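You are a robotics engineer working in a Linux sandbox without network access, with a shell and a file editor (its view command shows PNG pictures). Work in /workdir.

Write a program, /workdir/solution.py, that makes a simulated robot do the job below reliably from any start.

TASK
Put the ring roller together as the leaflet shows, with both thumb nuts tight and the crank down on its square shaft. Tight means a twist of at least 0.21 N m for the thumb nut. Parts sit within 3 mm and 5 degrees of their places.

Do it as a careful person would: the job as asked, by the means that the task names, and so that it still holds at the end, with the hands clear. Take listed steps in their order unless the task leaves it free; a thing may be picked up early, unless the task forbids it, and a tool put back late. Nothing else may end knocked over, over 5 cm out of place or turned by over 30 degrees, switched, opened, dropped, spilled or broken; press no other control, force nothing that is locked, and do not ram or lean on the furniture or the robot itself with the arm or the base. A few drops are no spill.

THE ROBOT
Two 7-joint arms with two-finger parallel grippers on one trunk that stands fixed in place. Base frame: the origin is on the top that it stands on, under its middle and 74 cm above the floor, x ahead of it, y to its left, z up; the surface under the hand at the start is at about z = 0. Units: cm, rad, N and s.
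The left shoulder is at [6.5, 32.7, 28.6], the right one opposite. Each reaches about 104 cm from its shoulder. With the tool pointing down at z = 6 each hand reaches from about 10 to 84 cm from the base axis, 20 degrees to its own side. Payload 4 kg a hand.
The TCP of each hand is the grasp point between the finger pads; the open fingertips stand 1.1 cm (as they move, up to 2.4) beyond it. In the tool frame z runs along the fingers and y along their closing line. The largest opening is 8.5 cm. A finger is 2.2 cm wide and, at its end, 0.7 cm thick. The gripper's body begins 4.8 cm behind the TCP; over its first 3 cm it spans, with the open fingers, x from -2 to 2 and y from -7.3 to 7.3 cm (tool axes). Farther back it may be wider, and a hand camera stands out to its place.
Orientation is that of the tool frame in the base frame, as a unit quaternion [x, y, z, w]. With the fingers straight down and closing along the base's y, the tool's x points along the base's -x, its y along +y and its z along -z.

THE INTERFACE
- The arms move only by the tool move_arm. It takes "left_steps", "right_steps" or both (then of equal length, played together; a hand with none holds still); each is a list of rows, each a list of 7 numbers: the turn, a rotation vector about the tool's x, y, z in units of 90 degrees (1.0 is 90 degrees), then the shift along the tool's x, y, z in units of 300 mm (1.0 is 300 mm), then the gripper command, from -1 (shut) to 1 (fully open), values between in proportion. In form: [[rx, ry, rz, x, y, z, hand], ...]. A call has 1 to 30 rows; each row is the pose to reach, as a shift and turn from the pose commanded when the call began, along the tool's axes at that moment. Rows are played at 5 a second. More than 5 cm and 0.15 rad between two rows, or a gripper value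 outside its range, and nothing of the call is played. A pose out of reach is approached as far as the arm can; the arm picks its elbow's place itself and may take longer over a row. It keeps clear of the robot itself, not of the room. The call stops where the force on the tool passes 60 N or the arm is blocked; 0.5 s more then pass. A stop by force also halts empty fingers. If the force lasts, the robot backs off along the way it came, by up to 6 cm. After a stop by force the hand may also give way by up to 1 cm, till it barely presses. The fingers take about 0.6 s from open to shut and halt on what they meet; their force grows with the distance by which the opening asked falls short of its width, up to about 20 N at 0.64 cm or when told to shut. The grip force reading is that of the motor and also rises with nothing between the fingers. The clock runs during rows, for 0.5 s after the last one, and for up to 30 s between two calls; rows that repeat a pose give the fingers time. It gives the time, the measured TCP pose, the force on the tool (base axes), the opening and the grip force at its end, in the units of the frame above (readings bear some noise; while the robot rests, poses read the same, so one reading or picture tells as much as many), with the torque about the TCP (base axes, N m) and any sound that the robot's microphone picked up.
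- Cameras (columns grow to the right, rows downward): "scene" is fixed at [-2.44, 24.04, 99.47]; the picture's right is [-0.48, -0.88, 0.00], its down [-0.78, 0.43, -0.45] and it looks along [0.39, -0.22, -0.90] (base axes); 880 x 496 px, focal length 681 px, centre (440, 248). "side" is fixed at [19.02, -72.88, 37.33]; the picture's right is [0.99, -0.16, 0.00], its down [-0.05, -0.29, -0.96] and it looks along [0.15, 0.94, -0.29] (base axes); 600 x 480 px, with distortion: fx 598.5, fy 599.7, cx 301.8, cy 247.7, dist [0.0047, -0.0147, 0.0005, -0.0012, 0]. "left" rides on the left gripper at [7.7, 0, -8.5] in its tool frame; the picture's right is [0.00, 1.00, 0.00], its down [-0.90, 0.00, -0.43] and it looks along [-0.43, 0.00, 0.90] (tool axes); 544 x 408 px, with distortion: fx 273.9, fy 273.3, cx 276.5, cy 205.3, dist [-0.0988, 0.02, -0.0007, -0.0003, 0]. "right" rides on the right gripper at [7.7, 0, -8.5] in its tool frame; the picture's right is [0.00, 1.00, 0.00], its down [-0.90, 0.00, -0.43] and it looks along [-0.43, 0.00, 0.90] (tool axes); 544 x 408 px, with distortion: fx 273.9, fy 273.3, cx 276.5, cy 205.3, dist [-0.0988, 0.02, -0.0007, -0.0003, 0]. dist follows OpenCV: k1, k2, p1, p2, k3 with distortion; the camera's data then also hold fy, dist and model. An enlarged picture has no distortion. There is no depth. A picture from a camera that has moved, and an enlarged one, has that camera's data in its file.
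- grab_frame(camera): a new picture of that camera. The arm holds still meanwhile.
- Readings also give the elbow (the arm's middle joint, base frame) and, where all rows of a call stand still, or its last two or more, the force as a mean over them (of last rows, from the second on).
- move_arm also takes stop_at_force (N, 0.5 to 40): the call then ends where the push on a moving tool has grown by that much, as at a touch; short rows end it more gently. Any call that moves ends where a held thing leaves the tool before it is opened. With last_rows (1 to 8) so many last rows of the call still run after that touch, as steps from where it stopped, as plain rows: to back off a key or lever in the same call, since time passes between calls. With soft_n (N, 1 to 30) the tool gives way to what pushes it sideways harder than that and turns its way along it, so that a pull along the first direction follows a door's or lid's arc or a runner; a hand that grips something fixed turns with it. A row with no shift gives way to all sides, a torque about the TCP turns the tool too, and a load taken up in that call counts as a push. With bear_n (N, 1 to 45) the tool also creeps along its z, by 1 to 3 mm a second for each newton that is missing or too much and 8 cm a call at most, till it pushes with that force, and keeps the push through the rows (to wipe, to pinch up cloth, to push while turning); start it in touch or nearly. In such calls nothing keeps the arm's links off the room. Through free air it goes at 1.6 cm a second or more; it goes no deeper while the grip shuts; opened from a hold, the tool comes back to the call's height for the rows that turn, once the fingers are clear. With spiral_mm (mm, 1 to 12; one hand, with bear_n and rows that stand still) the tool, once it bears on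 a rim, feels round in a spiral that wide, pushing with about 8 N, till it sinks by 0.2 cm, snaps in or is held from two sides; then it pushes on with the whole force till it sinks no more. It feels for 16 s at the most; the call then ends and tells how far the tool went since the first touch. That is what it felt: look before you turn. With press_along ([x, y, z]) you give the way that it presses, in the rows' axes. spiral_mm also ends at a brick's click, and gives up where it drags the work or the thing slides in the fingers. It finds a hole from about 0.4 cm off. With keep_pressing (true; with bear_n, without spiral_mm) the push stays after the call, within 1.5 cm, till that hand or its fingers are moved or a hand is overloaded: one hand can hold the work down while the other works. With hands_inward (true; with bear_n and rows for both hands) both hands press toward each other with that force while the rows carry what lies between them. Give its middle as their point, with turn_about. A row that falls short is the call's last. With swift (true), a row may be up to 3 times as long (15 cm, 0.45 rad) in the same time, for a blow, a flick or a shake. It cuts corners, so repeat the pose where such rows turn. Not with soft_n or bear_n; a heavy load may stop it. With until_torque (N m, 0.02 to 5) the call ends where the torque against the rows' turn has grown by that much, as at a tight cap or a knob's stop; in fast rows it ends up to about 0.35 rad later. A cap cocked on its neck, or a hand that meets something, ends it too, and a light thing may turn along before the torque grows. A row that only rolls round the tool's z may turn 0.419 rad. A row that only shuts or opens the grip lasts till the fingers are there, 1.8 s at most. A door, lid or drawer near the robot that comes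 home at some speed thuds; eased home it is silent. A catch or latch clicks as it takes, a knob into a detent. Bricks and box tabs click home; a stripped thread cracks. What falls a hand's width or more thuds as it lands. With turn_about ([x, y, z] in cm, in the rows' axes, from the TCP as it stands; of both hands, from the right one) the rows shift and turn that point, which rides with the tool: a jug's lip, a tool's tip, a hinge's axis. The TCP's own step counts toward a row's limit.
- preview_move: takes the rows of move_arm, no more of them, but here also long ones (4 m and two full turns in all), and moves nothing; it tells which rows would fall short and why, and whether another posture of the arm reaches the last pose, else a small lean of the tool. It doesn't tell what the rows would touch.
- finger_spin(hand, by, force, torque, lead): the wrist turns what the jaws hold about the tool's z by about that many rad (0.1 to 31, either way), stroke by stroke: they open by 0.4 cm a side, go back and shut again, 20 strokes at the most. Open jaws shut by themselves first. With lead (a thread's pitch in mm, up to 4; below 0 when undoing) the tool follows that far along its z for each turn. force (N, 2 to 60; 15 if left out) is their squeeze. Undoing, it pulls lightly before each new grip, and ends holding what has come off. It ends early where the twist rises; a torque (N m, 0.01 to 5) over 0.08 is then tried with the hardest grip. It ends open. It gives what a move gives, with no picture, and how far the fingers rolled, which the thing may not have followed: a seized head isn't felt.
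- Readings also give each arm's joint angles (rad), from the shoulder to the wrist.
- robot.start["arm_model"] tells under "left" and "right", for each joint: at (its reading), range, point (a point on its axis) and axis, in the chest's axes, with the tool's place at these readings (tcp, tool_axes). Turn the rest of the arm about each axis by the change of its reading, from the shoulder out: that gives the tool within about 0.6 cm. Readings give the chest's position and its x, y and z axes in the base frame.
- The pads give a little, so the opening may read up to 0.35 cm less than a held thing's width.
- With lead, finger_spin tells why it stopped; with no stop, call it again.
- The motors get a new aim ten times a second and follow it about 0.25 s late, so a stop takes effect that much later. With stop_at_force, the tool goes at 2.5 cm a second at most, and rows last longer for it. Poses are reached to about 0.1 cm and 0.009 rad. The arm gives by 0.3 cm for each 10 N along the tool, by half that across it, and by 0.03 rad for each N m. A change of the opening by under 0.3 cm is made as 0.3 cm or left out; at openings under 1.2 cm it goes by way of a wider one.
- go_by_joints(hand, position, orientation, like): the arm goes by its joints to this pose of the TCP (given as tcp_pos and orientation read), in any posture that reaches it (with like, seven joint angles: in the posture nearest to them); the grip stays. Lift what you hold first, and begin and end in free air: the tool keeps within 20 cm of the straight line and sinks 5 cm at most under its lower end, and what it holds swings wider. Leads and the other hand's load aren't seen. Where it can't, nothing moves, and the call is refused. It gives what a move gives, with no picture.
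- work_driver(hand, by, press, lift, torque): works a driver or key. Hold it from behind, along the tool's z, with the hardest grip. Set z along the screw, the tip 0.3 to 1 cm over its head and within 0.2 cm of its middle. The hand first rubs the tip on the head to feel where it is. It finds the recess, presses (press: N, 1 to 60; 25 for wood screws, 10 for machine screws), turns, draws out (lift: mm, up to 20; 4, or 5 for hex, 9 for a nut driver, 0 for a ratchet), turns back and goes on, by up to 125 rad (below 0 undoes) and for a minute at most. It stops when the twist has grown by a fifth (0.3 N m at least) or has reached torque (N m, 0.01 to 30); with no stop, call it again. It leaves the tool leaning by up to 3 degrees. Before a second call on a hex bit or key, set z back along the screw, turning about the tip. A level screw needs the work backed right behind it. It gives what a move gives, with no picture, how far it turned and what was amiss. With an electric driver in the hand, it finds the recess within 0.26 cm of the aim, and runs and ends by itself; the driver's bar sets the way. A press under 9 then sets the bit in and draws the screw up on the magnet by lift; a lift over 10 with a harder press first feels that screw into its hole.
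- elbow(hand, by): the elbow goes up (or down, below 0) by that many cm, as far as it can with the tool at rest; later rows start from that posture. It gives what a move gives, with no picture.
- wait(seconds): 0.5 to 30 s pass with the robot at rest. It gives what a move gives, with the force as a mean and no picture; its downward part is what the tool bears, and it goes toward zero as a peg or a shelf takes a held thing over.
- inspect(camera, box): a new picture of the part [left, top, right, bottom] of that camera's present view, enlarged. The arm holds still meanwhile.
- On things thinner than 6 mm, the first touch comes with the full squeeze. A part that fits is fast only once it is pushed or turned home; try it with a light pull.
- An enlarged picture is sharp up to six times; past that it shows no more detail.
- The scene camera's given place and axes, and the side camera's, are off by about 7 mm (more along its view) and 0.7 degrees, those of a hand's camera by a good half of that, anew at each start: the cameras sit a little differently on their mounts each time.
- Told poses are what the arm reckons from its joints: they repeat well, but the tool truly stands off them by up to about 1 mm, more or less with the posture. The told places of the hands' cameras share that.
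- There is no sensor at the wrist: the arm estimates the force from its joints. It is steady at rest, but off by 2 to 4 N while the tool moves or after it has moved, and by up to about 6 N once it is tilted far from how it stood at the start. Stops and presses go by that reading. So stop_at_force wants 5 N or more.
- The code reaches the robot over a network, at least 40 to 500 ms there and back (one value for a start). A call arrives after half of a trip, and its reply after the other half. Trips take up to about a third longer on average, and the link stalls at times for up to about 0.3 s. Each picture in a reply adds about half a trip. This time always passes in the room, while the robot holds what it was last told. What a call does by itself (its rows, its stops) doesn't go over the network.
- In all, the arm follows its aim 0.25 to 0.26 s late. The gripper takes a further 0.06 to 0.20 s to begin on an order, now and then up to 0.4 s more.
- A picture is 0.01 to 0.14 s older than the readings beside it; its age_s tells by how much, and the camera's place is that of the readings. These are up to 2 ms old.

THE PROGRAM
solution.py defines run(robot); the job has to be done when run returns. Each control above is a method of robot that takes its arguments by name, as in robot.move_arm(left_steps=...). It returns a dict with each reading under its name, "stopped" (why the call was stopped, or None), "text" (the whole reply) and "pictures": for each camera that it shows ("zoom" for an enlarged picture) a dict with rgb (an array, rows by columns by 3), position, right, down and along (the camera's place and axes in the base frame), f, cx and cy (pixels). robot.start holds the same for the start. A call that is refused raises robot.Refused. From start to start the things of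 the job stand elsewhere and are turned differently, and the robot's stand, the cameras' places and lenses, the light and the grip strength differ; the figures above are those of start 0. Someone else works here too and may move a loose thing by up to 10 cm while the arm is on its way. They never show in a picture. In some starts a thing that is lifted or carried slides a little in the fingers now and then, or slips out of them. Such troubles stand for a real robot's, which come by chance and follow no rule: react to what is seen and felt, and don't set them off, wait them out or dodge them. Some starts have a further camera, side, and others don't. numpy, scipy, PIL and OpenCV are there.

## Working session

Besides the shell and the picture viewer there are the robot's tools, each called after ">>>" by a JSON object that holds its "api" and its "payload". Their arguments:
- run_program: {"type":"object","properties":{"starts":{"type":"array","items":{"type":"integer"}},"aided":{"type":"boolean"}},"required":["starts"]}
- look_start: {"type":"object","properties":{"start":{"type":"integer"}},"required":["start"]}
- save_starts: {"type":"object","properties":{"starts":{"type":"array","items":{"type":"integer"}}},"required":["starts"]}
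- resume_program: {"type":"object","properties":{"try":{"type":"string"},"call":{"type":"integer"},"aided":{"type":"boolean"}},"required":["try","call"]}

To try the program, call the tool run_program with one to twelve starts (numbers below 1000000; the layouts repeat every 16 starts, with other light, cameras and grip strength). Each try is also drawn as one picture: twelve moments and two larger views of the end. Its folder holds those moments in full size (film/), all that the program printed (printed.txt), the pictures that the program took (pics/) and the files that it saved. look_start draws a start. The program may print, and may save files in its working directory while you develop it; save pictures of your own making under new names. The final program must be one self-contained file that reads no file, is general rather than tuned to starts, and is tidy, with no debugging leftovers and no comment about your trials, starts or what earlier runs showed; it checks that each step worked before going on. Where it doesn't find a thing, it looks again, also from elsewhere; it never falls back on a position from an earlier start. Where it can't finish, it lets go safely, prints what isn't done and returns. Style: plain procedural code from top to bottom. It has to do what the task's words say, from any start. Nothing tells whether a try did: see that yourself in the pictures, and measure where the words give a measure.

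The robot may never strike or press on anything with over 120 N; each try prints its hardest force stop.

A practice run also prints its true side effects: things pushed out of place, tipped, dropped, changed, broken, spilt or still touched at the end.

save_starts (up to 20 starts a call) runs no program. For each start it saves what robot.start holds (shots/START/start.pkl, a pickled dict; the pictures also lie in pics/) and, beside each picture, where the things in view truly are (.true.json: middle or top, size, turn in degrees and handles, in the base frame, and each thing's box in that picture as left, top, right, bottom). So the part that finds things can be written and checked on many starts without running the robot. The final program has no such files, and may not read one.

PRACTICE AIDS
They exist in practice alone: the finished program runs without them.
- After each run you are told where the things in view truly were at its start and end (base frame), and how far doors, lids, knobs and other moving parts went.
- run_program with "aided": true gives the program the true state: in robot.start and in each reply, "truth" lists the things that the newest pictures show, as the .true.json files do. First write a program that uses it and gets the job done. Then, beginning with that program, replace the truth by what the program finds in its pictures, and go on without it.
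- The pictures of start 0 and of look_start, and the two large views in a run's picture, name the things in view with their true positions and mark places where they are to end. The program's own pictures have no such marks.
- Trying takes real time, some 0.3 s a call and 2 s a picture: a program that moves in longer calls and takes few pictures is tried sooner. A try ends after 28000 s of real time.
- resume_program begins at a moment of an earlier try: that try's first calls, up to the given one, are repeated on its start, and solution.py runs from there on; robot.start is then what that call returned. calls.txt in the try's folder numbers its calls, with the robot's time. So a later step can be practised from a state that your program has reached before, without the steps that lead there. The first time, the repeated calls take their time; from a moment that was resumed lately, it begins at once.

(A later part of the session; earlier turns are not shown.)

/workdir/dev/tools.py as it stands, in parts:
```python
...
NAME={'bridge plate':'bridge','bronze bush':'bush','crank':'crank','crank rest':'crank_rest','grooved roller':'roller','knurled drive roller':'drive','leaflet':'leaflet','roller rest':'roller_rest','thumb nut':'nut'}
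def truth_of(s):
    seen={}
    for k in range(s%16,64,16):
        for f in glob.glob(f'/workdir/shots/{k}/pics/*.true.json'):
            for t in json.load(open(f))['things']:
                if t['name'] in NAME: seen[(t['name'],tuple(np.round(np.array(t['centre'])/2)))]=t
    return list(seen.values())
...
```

```bash
cd /workdir && cat src/60_motion.py src/70_survey.py dev/hook.py dev/x_survey.py dev/build.sh
```

```text
# ---------------------------------------------------------------- moving the arms

DOWN = turn("y", 180)
MAP_CORNER, MAP_CELL, MAP_SIZE = np.array([-40.0, -110.0]), 0.2, (700, 1100)


def joints(world, hand, places):
    """The joint angles that reach these tool places with the elbow up, the third joint at zero left out."""
    places = np.reshape(places, (-1, 4, 4))
    wrist = places[:, :3, 3] - WRIST * places[:, :3, 2] - world["shoulder"][hand]
    span = norm(wrist, axis=1)
    swing = np.arctan2(wrist[:, 1], wrist[:, 0])
    elbow = np.arccos(np.clip((span ** 2 - UPPER_ARM ** 2 - FOREARM ** 2) / (2 * UPPER_ARM * FOREARM), -1, 1))
    lean = np.arccos(wrist[:, 2] / span) - np.arctan2(FOREARM * np.sin(elbow), UPPER_ARM + FOREARM * np.cos(elbow))
    rest = Rotation.from_euler("ZY", np.c_[swing, lean + elbow]).inv().as_matrix() @ places[:, :3, :3] * (-1, -1, 1)
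    side = np.where(rest[:, 0, 2] >= 0, 1, -1)
    return np.c_[swing, lean, elbow, np.arctan2(side * rest[:, 1, 2], side * rest[:, 0, 2]),
                 side * np.arccos(np.clip(rest[:, 2, 2], -1, 1)), np.arctan2(side * rest[:, 2, 1], -side * rest[:, 2, 0])]


def tool_axes(angles):
    forearm = Rotation.from_euler("ZY", np.c_[angles[:, 0], angles[:, 1] + angles[:, 2]])
    return (forearm * Rotation.from_euler("ZYZ", angles[:, 3:] + (0, 0, np.pi))).as_matrix()


def strain(world, hand, places):
    """A cost that grows as the arm nears its joints' limits at these tool places, and is infinite at them."""
    swing, _, elbow, twisted, bend, roll = np.abs(joints(world, hand, places)).T
    nearness = np.c_[ramp(swing, 1.6, 2.4), ramp(elbow, 2.2, 2.48), ramp(-elbow, -0.8, -0.3), ramp(bend, 1.6, 1.98),
                     ramp(roll, 1.7, 2.8)]
    return np.where(nearness.max(1) < 1, 2 * (nearness ** 2).sum(1) + 0.4 * twisted, np.inf)


def height_map(world, things, margins):
    """Maps of how high the things, the robot's feet and the wall stand, each widened by one of the margins."""
    pieces = [carried(thing["place"], piece["corners"]) for thing in things for piece in thing["shape"]["solids"]]
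    pieces += [ring(5.0, 33, *shoulder[:2]) for shoulder in world["shoulder"].values()] + [ring(5.0, 33)]
    for thing in things:
        if thing["kind"] == "leaflet":
            square = pose(carried(thing["place"], (25, 0, 0))) @ turn("z", 90 * round(heading(thing["place"]) / 90))
            pieces.append(carried(square, list(product((0, 40), (-150, 150), [50]))))
    heights = np.zeros(MAP_SIZE[::-1], np.float32)
    for corners in sorted(pieces, key=lambda corners: corners[:, 2].max()):
        fill_hull(heights, (corners[:, :2] - MAP_CORNER) / MAP_CELL, corners[:, 2].max())
    return [grown(heights, margin / MAP_CELL) for margin in margins]


def sunk(heights, place, points):
    """How far the deepest of these points lies under the height map when carried to this place."""
    points = carried(place, points)
    return (pick_pixels(heights, (points[:, :2] - MAP_CORNER) / MAP_CELL) - points[:, 2]).max()


def rows_between(start, path, step):
    """The path as evenly spaced places that are near enough together to be rows."""
    places = [start] + list(path)
    legs = [untwist(inv(a) @ b) for a, b in zip(places, places[1:])]
    times = np.cumsum([0] + [max(norm(leg[:3]) / 0.135, norm(leg[3:]) / step, 1e-6) for leg in legs])
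    rows = []
    for time in np.linspace(0, times[-1], int(np.ceil(times[-1])) + 1)[1:]:
        k = min(np.searchsorted(times, time, "right"), len(legs)) - 1
        rows.append(places[k] @ twist(legs[k] * (time - times[k]) / (times[k + 1] - times[k])))
    return rows


def steps(world, hand, places):
    back = inv(tool_place(world, hand))
    return [[*(untwist(back @ place) / np.repeat([np.pi / 2, 30], 3)).tolist(), world["grip"][hand]] for place in places]


def set_grip(world, hand, width):
    world["grip"][hand] = float(np.clip(2 * width / OPEN - 1, -1, 1))


def move(world, hand, path, step=4.5, **options):
    """Takes the tool along the path; False if it was stopped, fell short or lost what it held."""
    rows = rows_between(tool_place(world, hand), path, step)
    while rows:
        now, rows = rows[:22], rows[22:]
        world["reading"] = world["robot"].move_arm(**{hand + "_steps": steps(world, hand, now)}, **options)
        error = untwist(inv(now[-1]) @ tool_place(world, hand))
        if world["reading"]["stopped"] or norm(error[:3]) > 0.06 or norm(error[3:]) > 0.8:
            return False
    return True


def grip(world, hand, width):
    set_grip(world, hand, width)
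    move(world, hand, [tool_place(world, hand)])


def route(world, hand, start, goal, points):
    """A path of tool places that winds the wrist the short way and lifts these tool points over all things."""
    angles = joints(world, hand, [start, goal])
    wrists = np.array([carried(place, (0, 0, -WRIST)) for place in (start, goal)]) - world["shoulder"][hand]
    count = int(max(norm(wrists[1] - wrists[0]), norm(goal[:3, 3] - start[:3, 3]), 12 * np.abs(np.diff(angles, axis=0)).max()) / 1.5) + 2
    line = np.linspace(*wrists, count)
    line[:, :2] *= np.maximum(min(32, *norm(wrists[:, :2], axis=1)) / norm(line[:, :2], axis=1, keepdims=True), 1)
    path = [pose(wrist + world["shoulder"][hand], axes) @ pose((0, 0, WRIST))
            for wrist, axes in zip(line, tool_axes(np.linspace(*angles, count)))]
    heights, = height_map(world, world["things"], [1.0])
    needed = np.array([np.clip(sunk(heights, place, points) + 2.5, 0, 35) for place in path])
    apart = np.abs(np.subtract.outer(np.arange(count), np.arange(count)))
    lifts = np.maximum((needed - 1.5 * np.maximum(apart - 2, 0)).max(1), 0)
    return [raised(place, lift) for place, lift in zip(path, lifts)] + [goal]


def tool_points(world, hand):
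    width = opening(world, hand)
    points = box_points(finger_boxes(width) + body_boxes(width), 1.4)
    held = world["held"]
    if held and held["hand"] == hand:
        return np.vstack([points, carried(inv(held["grasp"]), held["shape"]["marks"][:, :3])])
    return np.vstack([points, points[points[:, 2] > -1] + (0, 0, 2.5)])


def travel(world, hand, goal):
    """Takes the tool over the things to a place in free air, the other arm having made way."""
    other = HANDS[hand == "left"]
    if world["parked"][other] is False:
        park(world, other)
    world["parked"][hand] = False
    return fly(world, hand, goal)


def fly(world, hand, goal):
    return move(world, hand, route(world, hand, tool_place(world, hand), goal, tool_points(world, hand)))


def parking_place(world, hand):
    side = np.sign(world["shoulder"][hand][1])
    return pose((world["shoulder"][hand] + (14, 31 * side, 4))) @ turn("z", 180 + 65 * side) @ DOWN


def park(world, hand):
    world["parked"][hand] = fly(world, hand, parking_place(world, hand))


# ---------------------------------------------------------------- looking round

def middle_of(thing):
    return carried(thing["place"], thing["shape"]["middle"])


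def without(things, *left_out):
    return [thing for thing in things if not any(thing is other for other in left_out)]


def loose(world, name):
    return [thing for thing in world["things"] if thing["kind"] == name and not thing["seated"]]


def notice(world, view, target=None):
    """Brings what is known up to date with a view: measures things anew, forgets those gone, adds new ones."""
    for thing in [thing for thing in world["things"] if thing["kind"] in KINDS and not thing["seated"]]:
        others = without(world["things"], thing)
        before = sighting(view, thing["kind"], thing["place"], others)
        if before["share"] < 0.5:
            continue
        there = paint_match(view, thing["shape"], thing["place"], in_line(view, thing["shape"], thing["place"], others)) > 0.35
        if thing is not target and there and (before["quality"] > 0.6 or before["scale"] < thing["scale"]):
            continue
        seen = settle(view, thing["kind"], thing["place"], others)
        if seen["quality"] > (0.66 if thing is target else FOUND):
            thing.update(seen)
        elif before["share"] > 0.7 or thing is target:
            world["things"] = others
    world["things"] += search(view, SMALL_PAINTS, world["things"])


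def scan(world, camera, paints):
    """Looks at all this camera sees, and then closely at each patch of these paints that nothing explains."""
    whole = look(world, camera)
    world["things"] = [thing for thing in world["things"] if thing["seated"] or thing["kind"] not in PARTS
                       or sighting(whole, thing["kind"], thing["place"], without(world["things"], thing))["share"] < 0.7
                       or paint_match(whole, thing["shape"], thing["place"], without(world["things"], thing)) > 0.15]
    looked = []
    for paint in paints:
        for _ in range(7):
            if not any(missing(world, name) for name, kind in KINDS.items() if kind["paint"] == paint):
                break
            points = [on_level(whole, box[:2] + box[2:] / 2, 1.5) for box in patches(whole, paint, world["things"])]
            points = [point for point in points if all(norm(point - earlier) > 4 for earlier in looked)]
            if not points:
                break
            looked.append(min(points, key=lambda point: norm(point - world["plate"][:3, 3])))
            world["things"] += search(look(world, camera, looked[-1], 11), SMALL_PAINTS, world["things"])


def missing(world, name):
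    sure = [thing for thing in world["things"] if thing["kind"] == name and (thing["seated"] or thing["quality"] > 0.6)]
    return len(sure) < KINDS[name]["count"]


def viewpoints(world, hand, target, distance):
    """Costs and tool places, free of all things, from which the hand's camera looks down on the target."""
    places = []
    for degrees, lean in product(range(0, 360, 15), (0, 20, -20)):
        tool = turn("z", degrees) @ DOWN @ turn("y", lean)
        camera = tool @ world["mount"][hand]
        places.append(pose(target - carried(camera, (0, -0.15 * distance, distance))) @ tool)
    heights, = height_map(world, world["things"], [3.0])
    points = box_points(finger_boxes(OPEN) + body_boxes(OPEN), 2.5)
    costs = strain(world, hand, places) + np.array([tilt(place @ DOWN) / 15 for place in places])
    return [(cost, place) for cost, place in zip(costs, places) if cost < np.inf and sunk(heights, place, points) < -3]


def effort(world, hand, places):
    """A cost for getting this hand to these places from where the arms are."""
    change = np.abs(joints(world, hand, places) - joints(world, hand, tool_place(world, hand)))
    return 0.2 * change.max(1) + 0.1 * change[:, 0] + 0.5 * world["parked"][hand]


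def look_from_above(world, target, distance):
    """Takes the handier camera over the target; returns its hand, or None."""
    options = [(cost + effort(world, hand, place)[0], hand, place)
               for hand in HANDS for cost, place in viewpoints(world, hand, target, distance)]
    if not options:
        return None
    _, hand, place = min(options, key=lambda option: option[0])
    set_grip(world, hand, OPEN)
    travel(world, hand, place)
    return hand


SEARCH_POINTS = tuple(np.array([x, y, 0.0]) for x, y in ((18, 0), (20, 50), (42, 35), (42, -35), (20, -50), (10, 16), (10, -16),
                                                        (45, 0), (40, 62), (40, -62)))


def survey(world, names):
    """Looks for the things of these kinds, from the mast and then with the hands, until all are known."""
    for point in (None,) + SEARCH_POINTS:
        paints = [paint for paint in SMALL_PAINTS if any(KINDS[name]["paint"] == paint and missing(world, name) for name in names)]
        if not paints:
            return
        if point is None:
            for hand in HANDS:
                if not world["parked"][hand]:
                    park(world, hand)
            scan(world, "scene", SMALL_PAINTS)
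        else:
            hand = look_from_above(world, point, 42)
            if hand:
                scan(world, hand, paints)


def find_bench(world):
    """Finds the leaflet and, roughly, the base plate."""
    views = [look(world, "scene")]
    for point in SEARCH_POINTS:
        world["things"] = [find_leaflet(views)]
        plates = search(views[-1], ["green"], world["things"])
        if plates:
            plate = max(plates, key=lambda plate: plate["quality"])
            world["things"].append(dict(plate, seated=True))
            world["plate"] = pose((*plate["place"][:2, 3], 0)) @ turn("z", heading(plate["place"]))
            return True
        hand = look_from_above(world, point, 48)
        views += [look(world, hand)] if hand else []
    return False


def plate_in(world, view, spread, stages):
    others = [thing for thing in world["things"] if thing["kind"] != "plate"]
    return measure(view, "plate", world["plate"], spread, stages, others)


def calibrate(world):
    """Measures the plate from two sides with each hand, and so its place and how each camera really sits."""
    shots = []
    for hand in sorted(HANDS, key=lambda hand: -norm(world["shoulder"][hand] - world["plate"][:3, 3])):
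        options = viewpoints(world, hand, world["plate"][:3, 3], 33)
        pairs = [(first_cost + second_cost + effort(world, hand, first)[0] + 2 * first[:3, 0] @ second[:3, 0], first, second)
                 for (first_cost, first), (second_cost, second) in product(options, options)]
        for place in min(pairs, key=lambda pair: pair[0])[1:] if pairs else ():
            travel(world, hand, place)
            view = look(world, hand, world["plate"][:3, 3], 13.5)
            plate = plate_in(world, view, (0.02, 0.02, 0.1, 2, 2, 0.6), (("paint", 2.5), ("paint", 2.0)) + ROUGH)
            if plate["quality"] > FOUND:
                shots.append((hand, view["told"], inv(view["place"]) @ plate["place"]))

    def unpack(values):
        return pose((*values[:2], 0)) @ turn("z", values[2]), dict(zip(HANDS, (twist(values[3:9]), twist(values[9:]))))

    def misfit(values):
        plate, errors = unpack(values)
        gaps = [untwist(inv(plate) @ told @ errors[hand] @ seen) / np.repeat([0.002, 0.04], 3) for hand, told, seen in shots]
        return np.concatenate(gaps + [values[3:] / np.tile(np.repeat([0.008, 0.4], 3), 2)])

    if len(shots) < 2:
        return False
    start = np.r_[world["plate"][:2, 3], heading(world["plate"]), np.zeros(12)]
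    world["plate"], errors = unpack(least_squares(misfit, start).x)
    world["mount_error"].update(errors)
    for hand in HANDS:
        if not world["parked"][hand]:
            park(world, hand)
    view = look(world, "scene", world["plate"][:3, 3], 15)
    plate = plate_in(world, view, (0.001, 0.001, 0.05, 2, 2, 0.01), (("paint", 2.5), ("paint", 2.0)) + ROUGH)
    shift = world["plate"] @ inv(plate["place"]) if plate["quality"] > FOUND else pose()
    world["mount_error"]["scene"] = inv(view["told"]) @ shift @ view["told"]
    leaflet, plate = world["things"]
    leaflet["place"], plate["place"] = shift @ leaflet["place"], world["plate"]
    return True


def wake(robot):
    """What is known at the start."""
    start = robot.start
    world = dict(robot=robot, reading=start, things=[], held=None, table_colour={}, parked=dict.fromkeys(HANDS, False),
                 grip=dict.fromkeys(HANDS, 1.0), mount_error={camera: pose() for camera in start["pictures"]})
    chest = pose(start["chest position"], np.transpose(start["chest axes"]))
    world["shoulder"] = {hand: carried(chest, (*start["arm_model"][hand]["point"][0][:2], 0)) for hand in HANDS}
    world["mount"] = {hand: inv(tool_place(world, hand)) @ camera_place(start["pictures"][hand]) for hand in HANDS}
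    return world


def clear_view(world):
    """Lifts both hands above all things and swings them out to the sides."""
    for hand in HANDS:
        tool = tool_place(world, hand)
        move(world, hand, [raised(tool, max(33 - tool[2, 3], 0.1))])
        park(world, hand)




# ======================= DEV HOOK =======================
import pickle as _pk, time as _tm, sys as _sys, traceback as _tb
np.set_printoptions(suppress=True, linewidth=220, precision=2)
_LOG = []
_W = {}
def dlog(*a):
    line = '[%6.1f] ' % _W.get('clock', 0) + ' '.join(str(x) for x in a)
    _LOG.append(line)
    open('log.txt', 'a').write(line + '\n')
class _Rec:
    def __init__(self, robot):
        self._r = robot; self.start = robot.start; self.Refused = robot.Refused; self.n = 0
        self.f = open('rec.pkl', 'wb'); self._save('start', {}, robot.start)
    def _save(self, name, kw, r):
        r = dict(r)
        if 'pictures' in r:
            r['pictures'] = {c: dict(p, rgb=cv2.imencode('.png', p['rgb'])[1]) for c, p in r['pictures'].items()}
        _pk.dump((name, kw, r), self.f); self.f.flush()
    def __getattr__(self, name):
        def call(**kw):
            try:
                r = getattr(self._r, name)(**kw)
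            except self.Refused as e:
                dlog('REFUSED', name, e); self._save(name, kw, dict(refused=str(e))); raise
            self.n += 1
            self._save(name, kw, r)
            _W['clock'] = r.get('clock', _W.get('clock', 0)); _W['truth'] = r.get('truth') or _W.get('truth')
            extra = [l for l in r['text'].split('\n') if l.strip() and not l.startswith(('left_', 'right_', 'chest', 'clock'))]
            h = 'left' if 'left_steps' in kw or kw.get('hand') == 'left' else 'right'
            if name == 'inspect':
                dlog('#%d' % self.n, 'inspect', kw)
            elif h + '_tcp_pos' in r:
                dlog('#%d' % self.n, name, h, len(kw.get(h + '_steps', [])), {k: v for k, v in kw.items() if 'steps' not in k} or '', 'p', r[h + '_tcp_pos'], 'w', r[h + '_gripper_width'],
                     'F', r[h + '_force'], 'q', np.round(r[h + '_joint angles'], 1), r['stopped'] or '', ' | '.join(extra)[:500])
            else:
                dlog('#%d' % self.n, name, ' | '.join(extra)[:400])
            return r
        return call
def _brief(t):
    return '%s%s t%.0f h%.0f q%.2f s%.2f' % (t['kind'], middle_of(t), tilt(t['place']), heading(t['place']), t['quality'], t.get('share', 0))
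def _state(world):
    return {k: v for k, v in world.items() if k != 'robot'}
def _slim(x):
    if isinstance(x, dict): return {k: _slim(v) for k, v in x.items() if k not in ('shape', 'robot', 'pictures')}
    if isinstance(x, list): return [_slim(v) for v in x]
    return x
def _fat(x):
    if isinstance(x, dict):
        x = {k: _fat(v) for k, v in x.items()}
        if 'kind' in x: x['shape'] = SHAPES[x['kind']]
    if isinstance(x, list): return [_fat(v) for v in x]
    return x
def _trace(name, after=None):
    f = globals()[name]
    def g(*a, **k):
        t0 = _tm.process_time(); r = f(*a, **k)
        dlog('  <' + name + '>', 'cpu %.1f' % (_tm.process_time() - t0), after(r, *a, **k) if after else r)
        return r
    globals()[name] = g
_wake = wake
def wake(robot):
    _W['world'] = _wake(_Rec(robot)); return _W['world']
_trace('search', lambda r, *a: [_brief(t) for t in r])
_trace('measure', lambda r, v, n, p, sp, *a, **k: _brief(r) + ' sp%.2f' % sp[0])
_trace('find_leaflet', lambda r, *a: _brief(r))
_trace('calibrate', lambda r, w: (r, w['plate'][:3, 3], heading(w['plate']), {c: untwist(e) * (57, 57, 57, 1, 1, 1) for c, e in w['mount_error'].items()}))
_trace('survey', lambda r, w, n: [_brief(t) for t in w['things']])
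_trace('notice', lambda r, w, *a: '')
def run(robot):
    t0=_tm.time()
    world = wake(robot)
    clear_view(world)
    print(find_bench(world) and calibrate(world), _W['clock'])
    survey(world, PARTS)
    print(_W['clock'], 'real', _tm.time()-t0)
    _pk.dump(_slim(world), open('world.pkl','wb'))
    for t in world['things']: print(_brief(t))
#!/bin/bash
# build.sh -> solution.py (final); build.sh dev [extra.py] -> with the dev hook appended
cd /workdir
cat src/*.py > dev/lib.py
if [ "$1" = dev ]; then cat dev/lib.py dev/hook.py $2 > solution.py; elif [ "$1" = final ]; then cp dev/lib.py solution.py; fi
```

```bash
cd /workdir && cat dev/tools.py dev/t_scene.py dev/t_dry.py truth_table.py mont.py; ls shots; cut -c1-260 runs/008_start14/log.txt | head -80
```

```text
import sys,pickle,json,glob,time,types
sys.path[:0]=['/workdir','/workdir/dev']
from lib import *
import lib
from mont import mont
np.set_printoptions(suppress=True,linewidth=200,precision=2)
NAME={'bridge plate':'bridge','bronze bush':'bush','crank':'crank','crank rest':'crank_rest','grooved roller':'roller','knurled drive roller':'drive','leaflet':'leaflet','roller rest':'roller_rest','thumb nut':'nut'}
def truth_of(s):
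    seen={}
    for k in range(s%16,64,16):
        for f in glob.glob(f'/workdir/shots/{k}/pics/*.true.json'):
            for t in json.load(open(f))['things']:
                if t['name'] in NAME: seen[(t['name'],tuple(np.round(np.array(t['centre'])/2)))]=t
    return list(seen.values())
def compare(things,truth):
    out=[];used=set()
    for t in truth:
        k=NAME.get(t['name'])
        if not k: continue
        c=[(norm(carried(x['place'],x['shape']['middle'])-t['centre']),i) for i,x in enumerate(things) if x['kind']==k]
        if c and min(c)[0]<4:
            d,i=min(c);used.add(i);x=things[i];tl=tilt(x['place'])
            if k=='roller': tl=min(tl,180-tl)
            out.append(f"{k}:{d:.1f}/q{x['quality']:.2f}"+(f"/TILT{tl:.0f}vs{t['tilt']}" if abs(tl-t['tilt'])>8 else ''))
        else: out.append(f"{k}:MISS")
    for i,x in enumerate(things):
        if i not in used and x['kind']!='plate': out.append(f"EXTRA {x['kind']}{x['place'][:2,3].round()}q{x['quality']:.2f}")
    return ' '.join(out)
def overlay(view,things,rgb,zoom=1,text=True):
    im=cv2.resize((255*(rgb[:,:,::-1]/255)**.8).astype(np.uint8),None,fx=zoom,fy=zoom,interpolation=cv2.INTER_CUBIC)
    im[cv2.resize(view['covered'],None,fx=zoom,fy=zoom,interpolation=cv2.INTER_NEAREST)>0,2]//=2
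    for t in things:
        m=visible_marks(view,t['shape'],t['place'],[o for o in things if o is not t])
        for q in m['pixels']*zoom-.5: cv2.circle(im,(int(q[0]*8),int(q[1]*8)),5,(255,255,0),-1,cv2.LINE_AA,3)
        if text and len(m['pixels']): cv2.putText(im,f"{t['kind']} {t.get('quality',0):.2f}",tuple((m['pixels'].mean(0)*zoom).astype(int).tolist()),0,.45,(0,0,255),1)
    return im
def bare_world(start):
    return dict(robot=types.SimpleNamespace(start=start),reading=start,shoulder=dict(left=np.array([6,33,28.57]),right=np.array([6,-33,28.57])),
       mount_error={c:np.eye(4) for c in start['pictures']},table_colour={})
from tools import *
ims=[]
for s in map(int,sys.argv[1:]):
    st=pickle.load(open(f'/workdir/shots/{s}/start.pkl','rb'));w=bare_world(st);t0=time.time()
    v=make_view(w,'scene',st['pictures']['scene']);t1=time.time()
    lf=find_leaflet([v]);t2=time.time()
    pl=search(v,['green'],[lf]);t3=time.time()
    th=search(v,SMALL_PAINTS,[lf]+pl);t4=time.time()
    print(s,'t %.1f %.1f %.1f %.1f'%(t1-t0,t2-t1,t3-t2,t4-t3),[(p['place'][:3,3].round(1).tolist(),round(heading(p['place'])),round(p['quality'],2)) for p in pl],compare([lf]+th,truth_of(s)))
    ims.append(overlay(v,[lf]+pl+th,st['pictures']['scene']['rgb']))
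mont(ims[:6],'/workdir/v/a.png',2,None,sys.argv[1:])
from tools import *
st=pickle.load(open(f'/workdir/shots/{sys.argv[1]}/start.pkl','rb'))
class R:
    start=st; Refused=Exception
    def __init__(s): s.r=dict(st)
    def move_arm(s,**kw):
        h='left' if 'left_steps' in kw else 'right';rows=np.array(kw[h+'_steps']);T=tool_place(dict(reading=s.r),h);prev=np.eye(4)
        for r in rows:
            D=twist(r[:6]*np.repeat([np.pi/2,30],3));e=untwist(inv(prev)@D);assert norm(e[:3])<.15 and norm(e[3:])<5,e;prev=D
        T=T@D;s.r=dict(s.r,**{h+'_tcp_pos':T[:3,3],h+'_orientation':Rotation.from_matrix(T[:3,:3]).as_quat()},stopped=None);print(h,len(rows),T[:3,3],joints(w,h,T));return s.r
    def inspect(s,camera,box): print('inspect',camera,box);return dict(pictures=dict(zoom=st['pictures'][camera]))
w=wake(R());print(w['shoulder'],w['mount']['left']);clear_view(w);print(find_bench(w),w['plate']);t0=time.time();print(calibrate(w),time.time()-t0)
survey(w,PARTS);print(time.time()-t0)
import json,glob,sys,pickle
import numpy as np
for s in map(int,sys.argv[1:]):
    seen={}
    for f in sorted(glob.glob(f'shots/{s}/pics/*.true.json')):
        for t in json.load(open(f))['things']:
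            seen[(t['name'],tuple(t['centre']))]=t
    d=pickle.load(open(f'shots/{s}/start.pkl','rb'))
    print('== start',s,list(d['pictures']),'scene',d['pictures']['scene']['position'],d['pictures']['scene']['f'],'L',d['left_tcp_pos'],'R',d['right_tcp_pos'],d['chest position'], d['pictures']['left']['f'])
    for k in sorted(seen):
        t=seen[k]
        print('  ',t['name'].ljust(22),t['centre'],t['size'],'yaw',t['yaw'],'tilt',t['tilt'],t['foot_top_z'],{a:b for a,b in t.items() if a not in('name','centre','size','yaw','tilt','foot_top_z','box')} or '')
import sys,cv2,numpy as np
def mont(files,out,cols=2,w=None,labels=None):
    ims=[cv2.imread(f) if isinstance(f,str) else f for f in files]
    if w: ims=[cv2.resize(i,(w,int(i.shape[0]*w/i.shape[1])),interpolation=cv2.INTER_AREA if w<i.shape[1] else cv2.INTER_CUBIC) for i in ims]
    H=max(i.shape[0] for i in ims);W=max(i.shape[1] for i in ims)
    rows=(len(ims)+cols-1)//cols
    M=np.zeros((rows*H,cols*W,3),np.uint8)
    for k,i in enumerate(ims):
        i=i.copy()
        lab=labels[k] if labels else (files[k] if isinstance(files[k],str) else str(k))
        cv2.putText(i,lab[-40:],(3,14),0,0.45,(0,255,255),1)
        M[k//cols*H:k//cols*H+i.shape[0],k%cols*W:k%cols*W+i.shape[1]]=i
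    cv2.imwrite(out,M)
if __name__=='__main__':
    mont(sys.argv[4:],sys.argv[1],int(sys.argv[2]),int(sys.argv[3]) or None)
0
1
10
1013
11
12
13
14
15
16
17
2
22
3
30
32
33
34
35
36
37
38
39
4
40
41
42
43
44
45
46
47
48
49
5
50
51
52
6
7
8
9
[   1.1] #1 move_arm left 2  p [45.1, -8.94, 33.01] w 8.52 F [0.6, -1.0, -0.9] q [ 0.9  0.7  0.1  0.8 -0.1  1.6  2.4]  left joints allow a turn about the tool's z of: [0.873, -5.76]
[   7.0] #2 move_arm left 22  p [35.95, 44.12, 32.74] w 8.52 F [0.3, -1.5, 0.0] q [ 0.4  0.   0.8  1.8 -0.   1.3  0.6]  left joints allow a turn about the tool's z of: [2.443, -3.665]
[   9.9] #3 move_arm left 10  p [20.09, 64.13, 32.58] w 8.52 F [0.6, -2.3, -0.6] q [-0.   0.2  1.3  1.7 -0.2  1.4  0.2]  left joints allow a turn about the tool's z of: [2.967, -4.189]
[  10.9] #4 move_arm right 2  p [41.74, -58.14, 33.1] w 8.52 F [0.9, 0.2, -1.9] q [-0.3  0.3  0.4  1.4 -0.1  1.4 -2.4]  right joints allow a turn about the tool's z of: [0.698, -6.283]
[  14.6] #5 move_arm right 15  p [19.94, -63.95, 32.54] w 8.52 F [2.2, -0.9, -0.6] q [-0.8  0.1  0.4  1.7 -0.   1.3  0.1]  right joints allow a turn about the tool's z of: [3.142, -2.967]
[  14.6] #6 inspect {'camera': 'scene', 'box': [0, 0, 880, 496]}
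[  14.6]   <find_leaflet> cpu 0.5 leaflet[-13.79 -27.18  13.3 ] t0 h-178 q12.38 s0.00
[  14.6]   <measure> cpu 0.1 plate[ 18.42 -25.09   3.67] t1 h179 q0.81 s1.00 sp0.01
[  14.6]   <search> cpu 0.1 ['plate[ 18.42 -25.09   3.67] t1 h179 q0.81 s1.00']
[  21.0] #7 move_arm left 22  p [25.65, -1.68, 25.14] w 8.52 F [-0.4, -0.1, -0.6] q [ 1.1  0.2  0.2  1.8 -0.3  1.1  1. ]  left joints allow a turn about the tool's z of: [2.094, -4.887]
[  24.2] #8 move_arm left 9  p [24.21, -23.71, 22.64] w 8.52 F [0.0, -0.3, -0.8] q [ 1.1  0.8 -0.   1.  -0.3  1.5  1.8]  left joints allow a turn about the tool's z of: [1.745, -5.236]
[  24.2] #9 inspect {'camera': 'left', 'box': [127, 52, 426, 276]}
[  24.2]   <measure> cpu 0.1 plate[ 18.66 -26.38   3.95] t0 h180 q0.86 s1.00 sp0.02
[  30.4] #10 move_arm left 22  p [20.63, -24.07, 23.11] w 8.52 F [-0.6, 0.1, -1.1] q [ 1.6  0.8  0.7  1.  -0.5  1.5 -1. ]  left joints allow a turn about the tool's z of: [4.538, -2.269]
[  31.5] #11 move_arm left 2  p [20.24, -24.43, 23.26] w 8.52 F [0.0, -1.8, -0.4] q [ 1.7  0.8  0.8  1.  -0.5  1.5 -1.3]  left joints allow a turn about the tool's z of: [4.887, -1.92]
[  31.5] #12 inspect {'camera': 'left', 'box': [126, 51, 426, 276]}
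[  31.5]   <measure> cpu 0.1 plate[ 18.94 -25.29   3.77] t0 h180 q0.80 s1.00 sp0.02
[  37.8] #13 move_arm left 22  p [22.35, 60.68, 31.86] w 8.52 F [-0.2, -1.9, -1.7] q [ 0.3  0.1  1.5  1.8 -0.1  1.3  0.1]  left joints allow a turn about the tool's z of: [2.967, -4.363]
[  38.7] #14 move_arm left 1  p [20.05, 64.0, 32.55] w 8.52 F [-0.4, -1.3, -1.9] q [ 0.1  0.2  1.5  1.7 -0.2  1.4  0.3]  left joints allow a turn about the tool's z of: [2.967, -4.189]
[  41.4] #15 move_arm right 9  p [20.12, -26.17, 23.39] w 8.52 F [1.2, -0.5, -1.3] q [-0.4 -0.4 -0.6  2.3 -0.2  1.1 -0.5]  right joints allow a turn about the tool's z of: [4.014, -4.538]
[  41.4] #16 inspect {'camera': 'right', 'box': [126, 53, 424, 277]}
[  41.4]   <measure> cpu 0.1 plate[ 18.5  -25.88   3.03] t0 h180 q0.86 s1.00 sp0.02
[  46.0] #17 move_arm right 18  p [17.88, -23.09, 23.34] w 8.52 F [0.7, -1.0, 0.6] q [ 0.3 -0.3 -0.2  2.3 -0.1  1.1  1.3]  right joints allow a turn about the tool's z of: [3.84, -2.269]
[  46.0] #18 inspect {'camera': 'right', 'box': [125, 52, 424, 276]}
[  46.0]   <measure> cpu 0.1 plate[ 18.72 -26.13   3.11] t0 h180 q0.88 s1.00 sp0.02
[  51.5] #19 move_arm right 22  p [20.07, -64.08, 32.44] w 8.52 F [1.1, 1.0, 0.1] q [-0.6  0.1  0.6  1.7 -0.   1.4  0.1]  right joints allow a turn about the tool's z of: [3.142, -2.967]
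[  51.5] #20 inspect {'camera': 'scene', 'box': [376, 124, 622, 262]}
[  51.5]   <measure> cpu 0.1 plate[ 18.39 -25.11   3.63] t0 h179 q0.77 s1.00 sp0.00
[  51.5]   <calibrate> cpu 1.4 (True, array([ 18.71, -25.9 ,   0.  ]), np.float64(179.80018464880945), {'scene': array([-0.08, -0.16, -0.35, -0.37, -0.19, -0.02]), 'right': array([ 0.05,  0.02, -0.08, -0.02,  0.07, -0.59]), 'left': array([-0.27, -0.  ,  0.09, 
[  51.5] #21 inspect {'camera': 'scene', 'box': [0, 0, 880, 496]}
[  51.5] #22 inspect {'camera': 'scene', 'box': [345, 259, 537, 367]}
[  51.5]   <measure> cpu 0.0 crank[ 49.54 -26.14   2.91] t14 h-35 q0.79 s1.00 sp0.01
[  51.5]   <measure> cpu 0.0 crank[ 49.47 -26.17   2.52] t14 h-35 q0.81 s1.00 sp0.30
[  51.5]   <measure> cpu 0.0 bridge[ 36.19 -16.24   0.47] t0 h-108 q0.92 s0.90 sp0.01
[  51.5]   <measure> cpu 0.0 roller[ 59.74 -42.67   1.5 ] t0 h1 q0.10 s0.44 sp0.01
[  51.5]   <measure> cpu 0.0 drive[ 59.23 -42.56   4.45] t0 h46 q0.10 s0.26 sp0.01
[  51.5]   <measure> cpu 0.0 roller[ 59.89 -41.74   2.49] t90 h80 q0.09 s0.36 sp0.01
[  51.5]   <measure> cpu 0.0 roller[ 59.19 -42.42   2.49] t90 h-157 q0.10 s0.39 sp0.01
[  51.5]   <measure> cpu 0.0 roller[ 59.31 -41.8    2.49] t90 h162 q0.10 s0.45 sp0.01
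[  51.5]   <measure> cpu 0.0 roller[ 59.41 -41.92   2.49] t90 h83 q0.09 s0.55 sp0.01
[  51.5]   <search> cpu 0.8 ['crank[ 49.47 -26.17   2.52] t14 h-35 q0.81 s1.00', 'bridge[ 36.19 -16.24   0.47] t0 h-108 q0.92 s0.90']
[  51.5] #23 inspect {'camera': 'scene', 'box': [530, 154, 714, 258]}
[  51.5]   <measure> cpu 0.0 crank_rest[ 9.52 -2.25  1.76] t0 h90 q0.71 s1.00 sp0.01
[  51.5]   <measure> cpu 0.0 bush[19.2  -8.88  1.75] t0 h1 q0.89 s1.00 sp0.01
[  51.5]   <measure> cpu 0.1 drive[  6.8  -21.47   4.45] t0 h19 q0.91 s0.32 sp0.01
[  51.5]   <measure> cpu 0.0 drive[0.43 2.81 4.45] t0 h6 q0.39 s0.19 sp0.01
[  51.5]   <measure> cpu 0.0 drive[0.52 2.82 4.54] t7 h-0 q0.33 s0.18 sp0.30
[  51.5]   <measure> cpu 0.0 roller[ 0.86 -0.62  1.5 ] t0 h0 q0.00 s0.00 sp0.01
[  51.5]   <measure> cpu 0.0 drive[ 2.64 -0.66  3.57] t46 h84 q0.55 s0.09 sp0.01
[  51.5]   <measure> cpu 0.0 drive[ 2.46 -1.01  3.76] t38 h109 q0.60 s0.08 sp0.30
[  51.5]   <measure> cpu 0.0 drive[0.65 2.8  3.57] t46 h20 q0.42 s0.18 sp0.01
[  51.5]   <measure> cpu 0.0 drive[1.02 2.72 3.42] t58 h-26 q0.43 s0.19 sp0.30
[  51.5]   <measure> cpu 0.0 drive[1.16 2.65 2.49] t90 h80 q0.39 s0.22 sp0.01
[  51.5]   <measure> cpu 0.0 drive[1.   2.68 2.37] t84 h67 q0.38 s0.21 sp0.30
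[  51.5]   <measure> cpu 0.0 drive[1.99 2.47 3.57] t46 h150 q0.33 s0.22 sp0.01
[  51.5]   <measure> cpu 0.0 drive[2.12 2.41 3.65] t36 h-129 q0.36 s0.24 sp0.30
[  51.5]   <search> cpu 0.7 ['crank_rest[ 9.52 -2.25  1.76] t0 h90 q0.71 s1.00', 'bush[19.2  -8.88  1.75] t0 h1 q0.89 s1.00']
[  51.5] #24 inspect {'camera': 'scene', 'box': [553, 228, 743, 335]}
[  51.5]   <measure> cpu 0.0 roller_rest[22.6   9.23  1.09] t0 h-0 q0.82 s1.00 sp0.01
[  51.5]   <search> cpu 0.1 ['roller_rest[22.6   9.23  1.09] t0 h-0 q0.82 s1.00']
[  51.5] #25 inspect {'camera': 'scene', 'box': [331, 176, 516, 281]}
[  51.5]   <measure> cpu 0.0 nut[ 34.08 -37.16   0.76] t0 h1 q0.85 s1.00 sp0.01
[  51.5]   <measure> cpu 0.0 bush[ 37.77 -52.61   1.75] t0 h-0 q0.87 s1.00 sp0.01
[  51.5]   <measure> cpu 0.0 roller[ 23.8  -44.98   2.5 ] t90 h-24 q0.28 s0.28 sp0.01
[  51.5]   <measure> cpu 0.0 roller[ 23.83 -44.86   2.84] t94 h5 q0.30 s0.25 sp0.30
[  51.5]   <measure> cpu 0.0 roller[ 23.62 -45.14   2.5 ] t90 h12 q0.42 s0.18 sp0.01
[  51.5]   <measure> cpu 0.0 roller[ 23.62 -45.     2.83] t86 h14 q0.41 s0.17 sp0.30
[  51.5]   <measure> cpu 0.0 roller[ 23.37 -44.31   2.5 ] t90 h-98 q0.34 s0.26 sp0.01
[  51.5]   <measure> cpu 0.0 roller[ 23.5  -44.27   2.78] t91 h-154 q0.33 s0.23 sp0.30
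[  51.5]   <measure> cpu 0.0 roller[ 23.22 -44.34   2.5 ] t90 h32 q0.41 s0.14 sp0.01
[  51.5]   <measure> cpu 0.0 roller[ 23.29 -44.4    2.84] t86 h48 q0.43 s0.13 sp0.30
[  51.5]   <search> cpu 0.3 ['nut[ 34.08 -37.16   0.76] t0 h1 q0.85 s1.00', 'bush[ 37.77 -52.61   1.75] t0 h-0 q0.87 s1.00']
[  51.5] #26 inspect {'camera': 'scene', 'box': [309, 62, 484, 161]}
[  51.5]   <measure> cpu 0.0 nut[ 12.67 -55.61   0.76] t0 h-1 q0.83 s1.00 sp0.01
[  51.5]   <measure> cpu 0.0 roller[ 25.28 -59.05   1.5 ] t0 h0 q0.66 s0.90 sp0.01
[  51.5]   <measure> cpu 0.0 roller[ 25.22 -59.1    1.33] t0 h1 q0.67 s0.91 sp0.30
[  51.5]   <measure> cpu 0.0 drive[ 23.5  -44.59   4.45] t0 h3 q0.34 s0.29 sp0.01
[  51.5]   <measure> cpu 0.1 drive[ 23.24 -44.75   3.89] t4 h68 q0.30 s0.29 sp0.30
[  51.5]   <measure> cpu 0.0 roller[ 22.44 -44.67   2.49] t90 h150 q0.19 s0.34 sp0.01
[  51.5]   <measure> cpu 0.0 roller[ 22.87 -45.49   2.49] t90 h-85 q0.19 s0.36 sp0.01
```

View /workdir/start0/pics/000_scene.png

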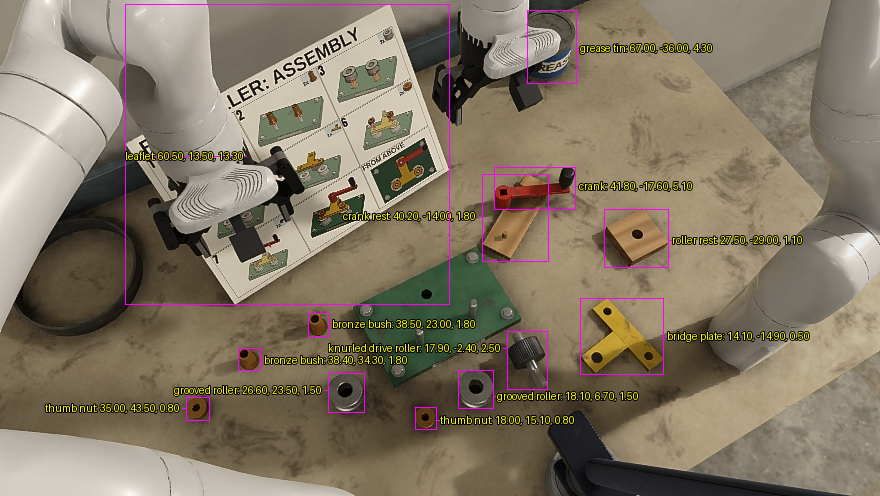

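```bash
cd /workdir && python - <<'E'
import sys; sys.path.insert(0,'dev')
from tools import *
for s in range(16):
    T=truth_of(s)
    print(s,' '.join('%s(%.0f,%.0f,%.1f y%.0f t%.0f)'%(NAME[t['name']][:7],*t['centre'],t['yaw'],t['tilt']) if NAME[t['name']] in('crank','drive','bridge','crank_rest') else '%s(%.0f,%.0f%s)'%(NAME[t['name']][:8],*t['centre'][:2],'' if t['tilt']<5 or t['name']=='leaflet' else ' t%d'%t['tilt']) for t in sorted(T,key=lambda t:t['name'])))
E
ls v runs/008_start14 runs/005_start10 runs/006_start0; cat runs/008_start14/calls.txt | head -20
```

```text
0 bridge(14,-15,0.5 y9 t0) bush(38,34) bush(38,23) bush(38,23) crank(42,-18,5.1 y-112 t0) crank_r(40,-14,1.8 y-58 t0) roller(18,7) roller(27,24) drive(18,-2,2.5 y85 t90) leaflet(60,14) roller_r(28,-29) nut(35,44) nut(18,15)
1 bridge(19,-25,0.5 y-66 t0) bush(13,26) bush(40,17) crank(38,-19,3.0 y153 t24) crank_r(36,-26,1.8 y-96 t0) roller(45,-1) roller(17,10) drive(16,-8,4.5 y-45 t0) leaflet(63,-3) roller_r(28,-39) nut(46,21) nut(34,15)
2 bridge(29,-23,0.5 y-107 t0) bush(22,37) bush(26,32) crank(39,-39,2.9 y171 t14) crank_r(40,-28,1.8 y-90 t0) roller(6,9) roller(45,28) roller(6,9) drive(20,-36,4.5 y-39 t0) leaflet(62,-2) roller_r(28,-39) nut(43,12) nut(35,12)
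3 bridge(21,-26,0.5 y2 t0) bush(13,27) bush(49,15) crank(16,-19,2.9 y53 t14) crank_r(40,-28,1.8 y-90 t0) roller(40,15) roller(14,10) drive(42,-42,4.5 y-127 t0) leaflet(60,-16) roller_r(28,-39) nut(44,31) nut(22,28)
4 bridge(10,-17,0.5 y153 t0) bush(17,2) bush(19,32) crank(45,-7,2.9 y101 t14) crank_r(40,-28,1.8 y-90 t0) roller(22,10) roller(42,8) drive(30,-18,4.5 y-168 t0) leaflet(62,4) nut(40,16) nut(40,36)
5 bridge(18,-5,0.5 y8 t0) bush(21,10) bush(15,20) crank(36,23,3.8 y147 t2) crank_r(40,-8,1.8 y-90 t0) roller(11,45) roller(30,34) drive(41,-20,4.5 y169 t0) leaflet(61,6) roller_r(28,-19) nut(28,51) nut(27,42)
6 bridge(15,-14,0.5 y128 t0) bush(44,1) bush(18,15) crank(41,-11,1.3 y153 t90) crank_r(37,-21,1.8 y-100 t0) roller(6,22) roller(26,28) drive(18,-29,4.5 y-58 t0) leaflet(61,2) roller_r(28,-29) nut(33,36) nut(24,36)
7 bridge(28,-23,0.5 y137 t0) bush(14,-19) bush(30,36) crank(26,-31,2.9 y-165 t14) crank_r(40,-28,1.8 y-90 t0) roller(19,-0) roller(41,29) drive(28,-42,2.5 y-82 t90) leaflet(58,-2) roller_r(17,-42) nut(17,8) nut(23,11)
8 bridge(28,-14,0.5 y-105 t0) bush(34,29) bush(31,39) crank(39,-6,2.9 y-133 t14) crank_r(40,-18,1.8 y-90 t0) roller(18,13) roller(48,47) drive(47,-34,4.5 y-25 t0) leaflet(60,1) roller_r(28,-29) nut(40,19) nut(17,36)
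9 bridge(13,16,0.5 y-145 t0) bush(41,33) bush(39,42) crank(41,28,2.9 y162 t14) crank_r(40,-8,1.8 y-90 t0) roller(23,40) roller(28,61) drive(13,-12,4.5 y-41 t0) leaflet(62,25) roller_r(28,-19) nut(20,28) nut(31,43)
10 bridge(11,-17,0.5 y-98 t0) bush(29,28) bush(30,33) crank(38,-34,2.9 y-173 t14) crank_r(36,-22,1.8 y-90 t0) roller(15,6) roller(30,21) drive(26,-22,4.5 y-155 t0) leaflet(53,3) roller_r(22,-34) nut(39,6) nut(5,8)
11 bridge(16,5,0.5 y67 t0) bush(12,26) bush(45,20) crank(44,3,3.6 y59 t21) crank_r(42,1,1.8 y-85 t0) roller(9,48) roller(32,51) drive(31,7,4.5 y17 t0) leaflet(64,28) roller_r(28,-9) nut(24,63) nut(46,26)
12 bridge(20,-18,0.5 y-132 t0) bush(39,16) bush(22,29) crank(17,-20,2.9 y-61 t14) crank_r(36,-22,1.8 y-90 t0) roller(26,21) roller(11,5) drive(36,-37,4.5 y-32 t0) leaflet(55,6) roller_r(22,-34) nut(10,12) nut(4,23)
13 bridge(15,-6,0.5 y-131 t0) bush(20,-21) bush(27,16) crank(42,-15,1.3 y64 t90) crank_r(40,-28,1.8 y-90 t0) roller(40,41) roller(19,20) drive(24,-28,4.5 y-71 t0) leaflet(58,-8) roller_r(28,-39) nut(33,31) nut(35,23)
14 bridge(36,-16,0.5 y162 t0) bush(38,-53) bush(19,-9) crank(50,-26,2.9 y-35 t14) crank_r(10,-2,1.8 y90 t0) roller(23,-45) roller(25,-59) drive(7,-22,4.5 y15 t0) roller_r(22,9) nut(13,-56) nut(34,-37)
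15 bridge(17,-4,0.5 y113 t0) bush(36,31) bush(22,29) crank(22,-1,3.5 y-12 t20) crank_r(40,-8,1.8 y-90 t0) roller(55,44) roller(43,38) drive(31,-30,2.5 y14 t90) leaflet(61,16) roller_r(28,-21) nut(26,50) nut(46,12)
runs/005_start10:
calls.txt
film
film.png
pics
pics.pkl
printed.txt
solution.py

runs/006_start0:
calls.txt
film
film.png
pics
pics.pkl
printed.txt
solution.py

runs/008_start14:
calls.txt
film
film.png
log.txt
pics
printed.txt
rec.pkl
solution.py
world.pkl

v:
a.png
b.png
c.png
1 1.1 s move_arm
2 7.0 s move_arm
3 9.9 s move_arm
4 10.9 s move_arm
5 14.6 s move_arm
6 14.7 s inspect
7 21.0 s move_arm
8 24.2 s move_arm
9 24.4 s inspect
10 30.4 s move_arm
11 31.5 s move_arm
12 31.6 s inspect
13 37.8 s move_arm
14 38.7 s move_arm
15 41.4 s move_arm
16 41.6 s inspect
17 46.0 s move_arm
18 46.1 s inspect
19 51.5 s move_arm
20 51.7 s inspect
```

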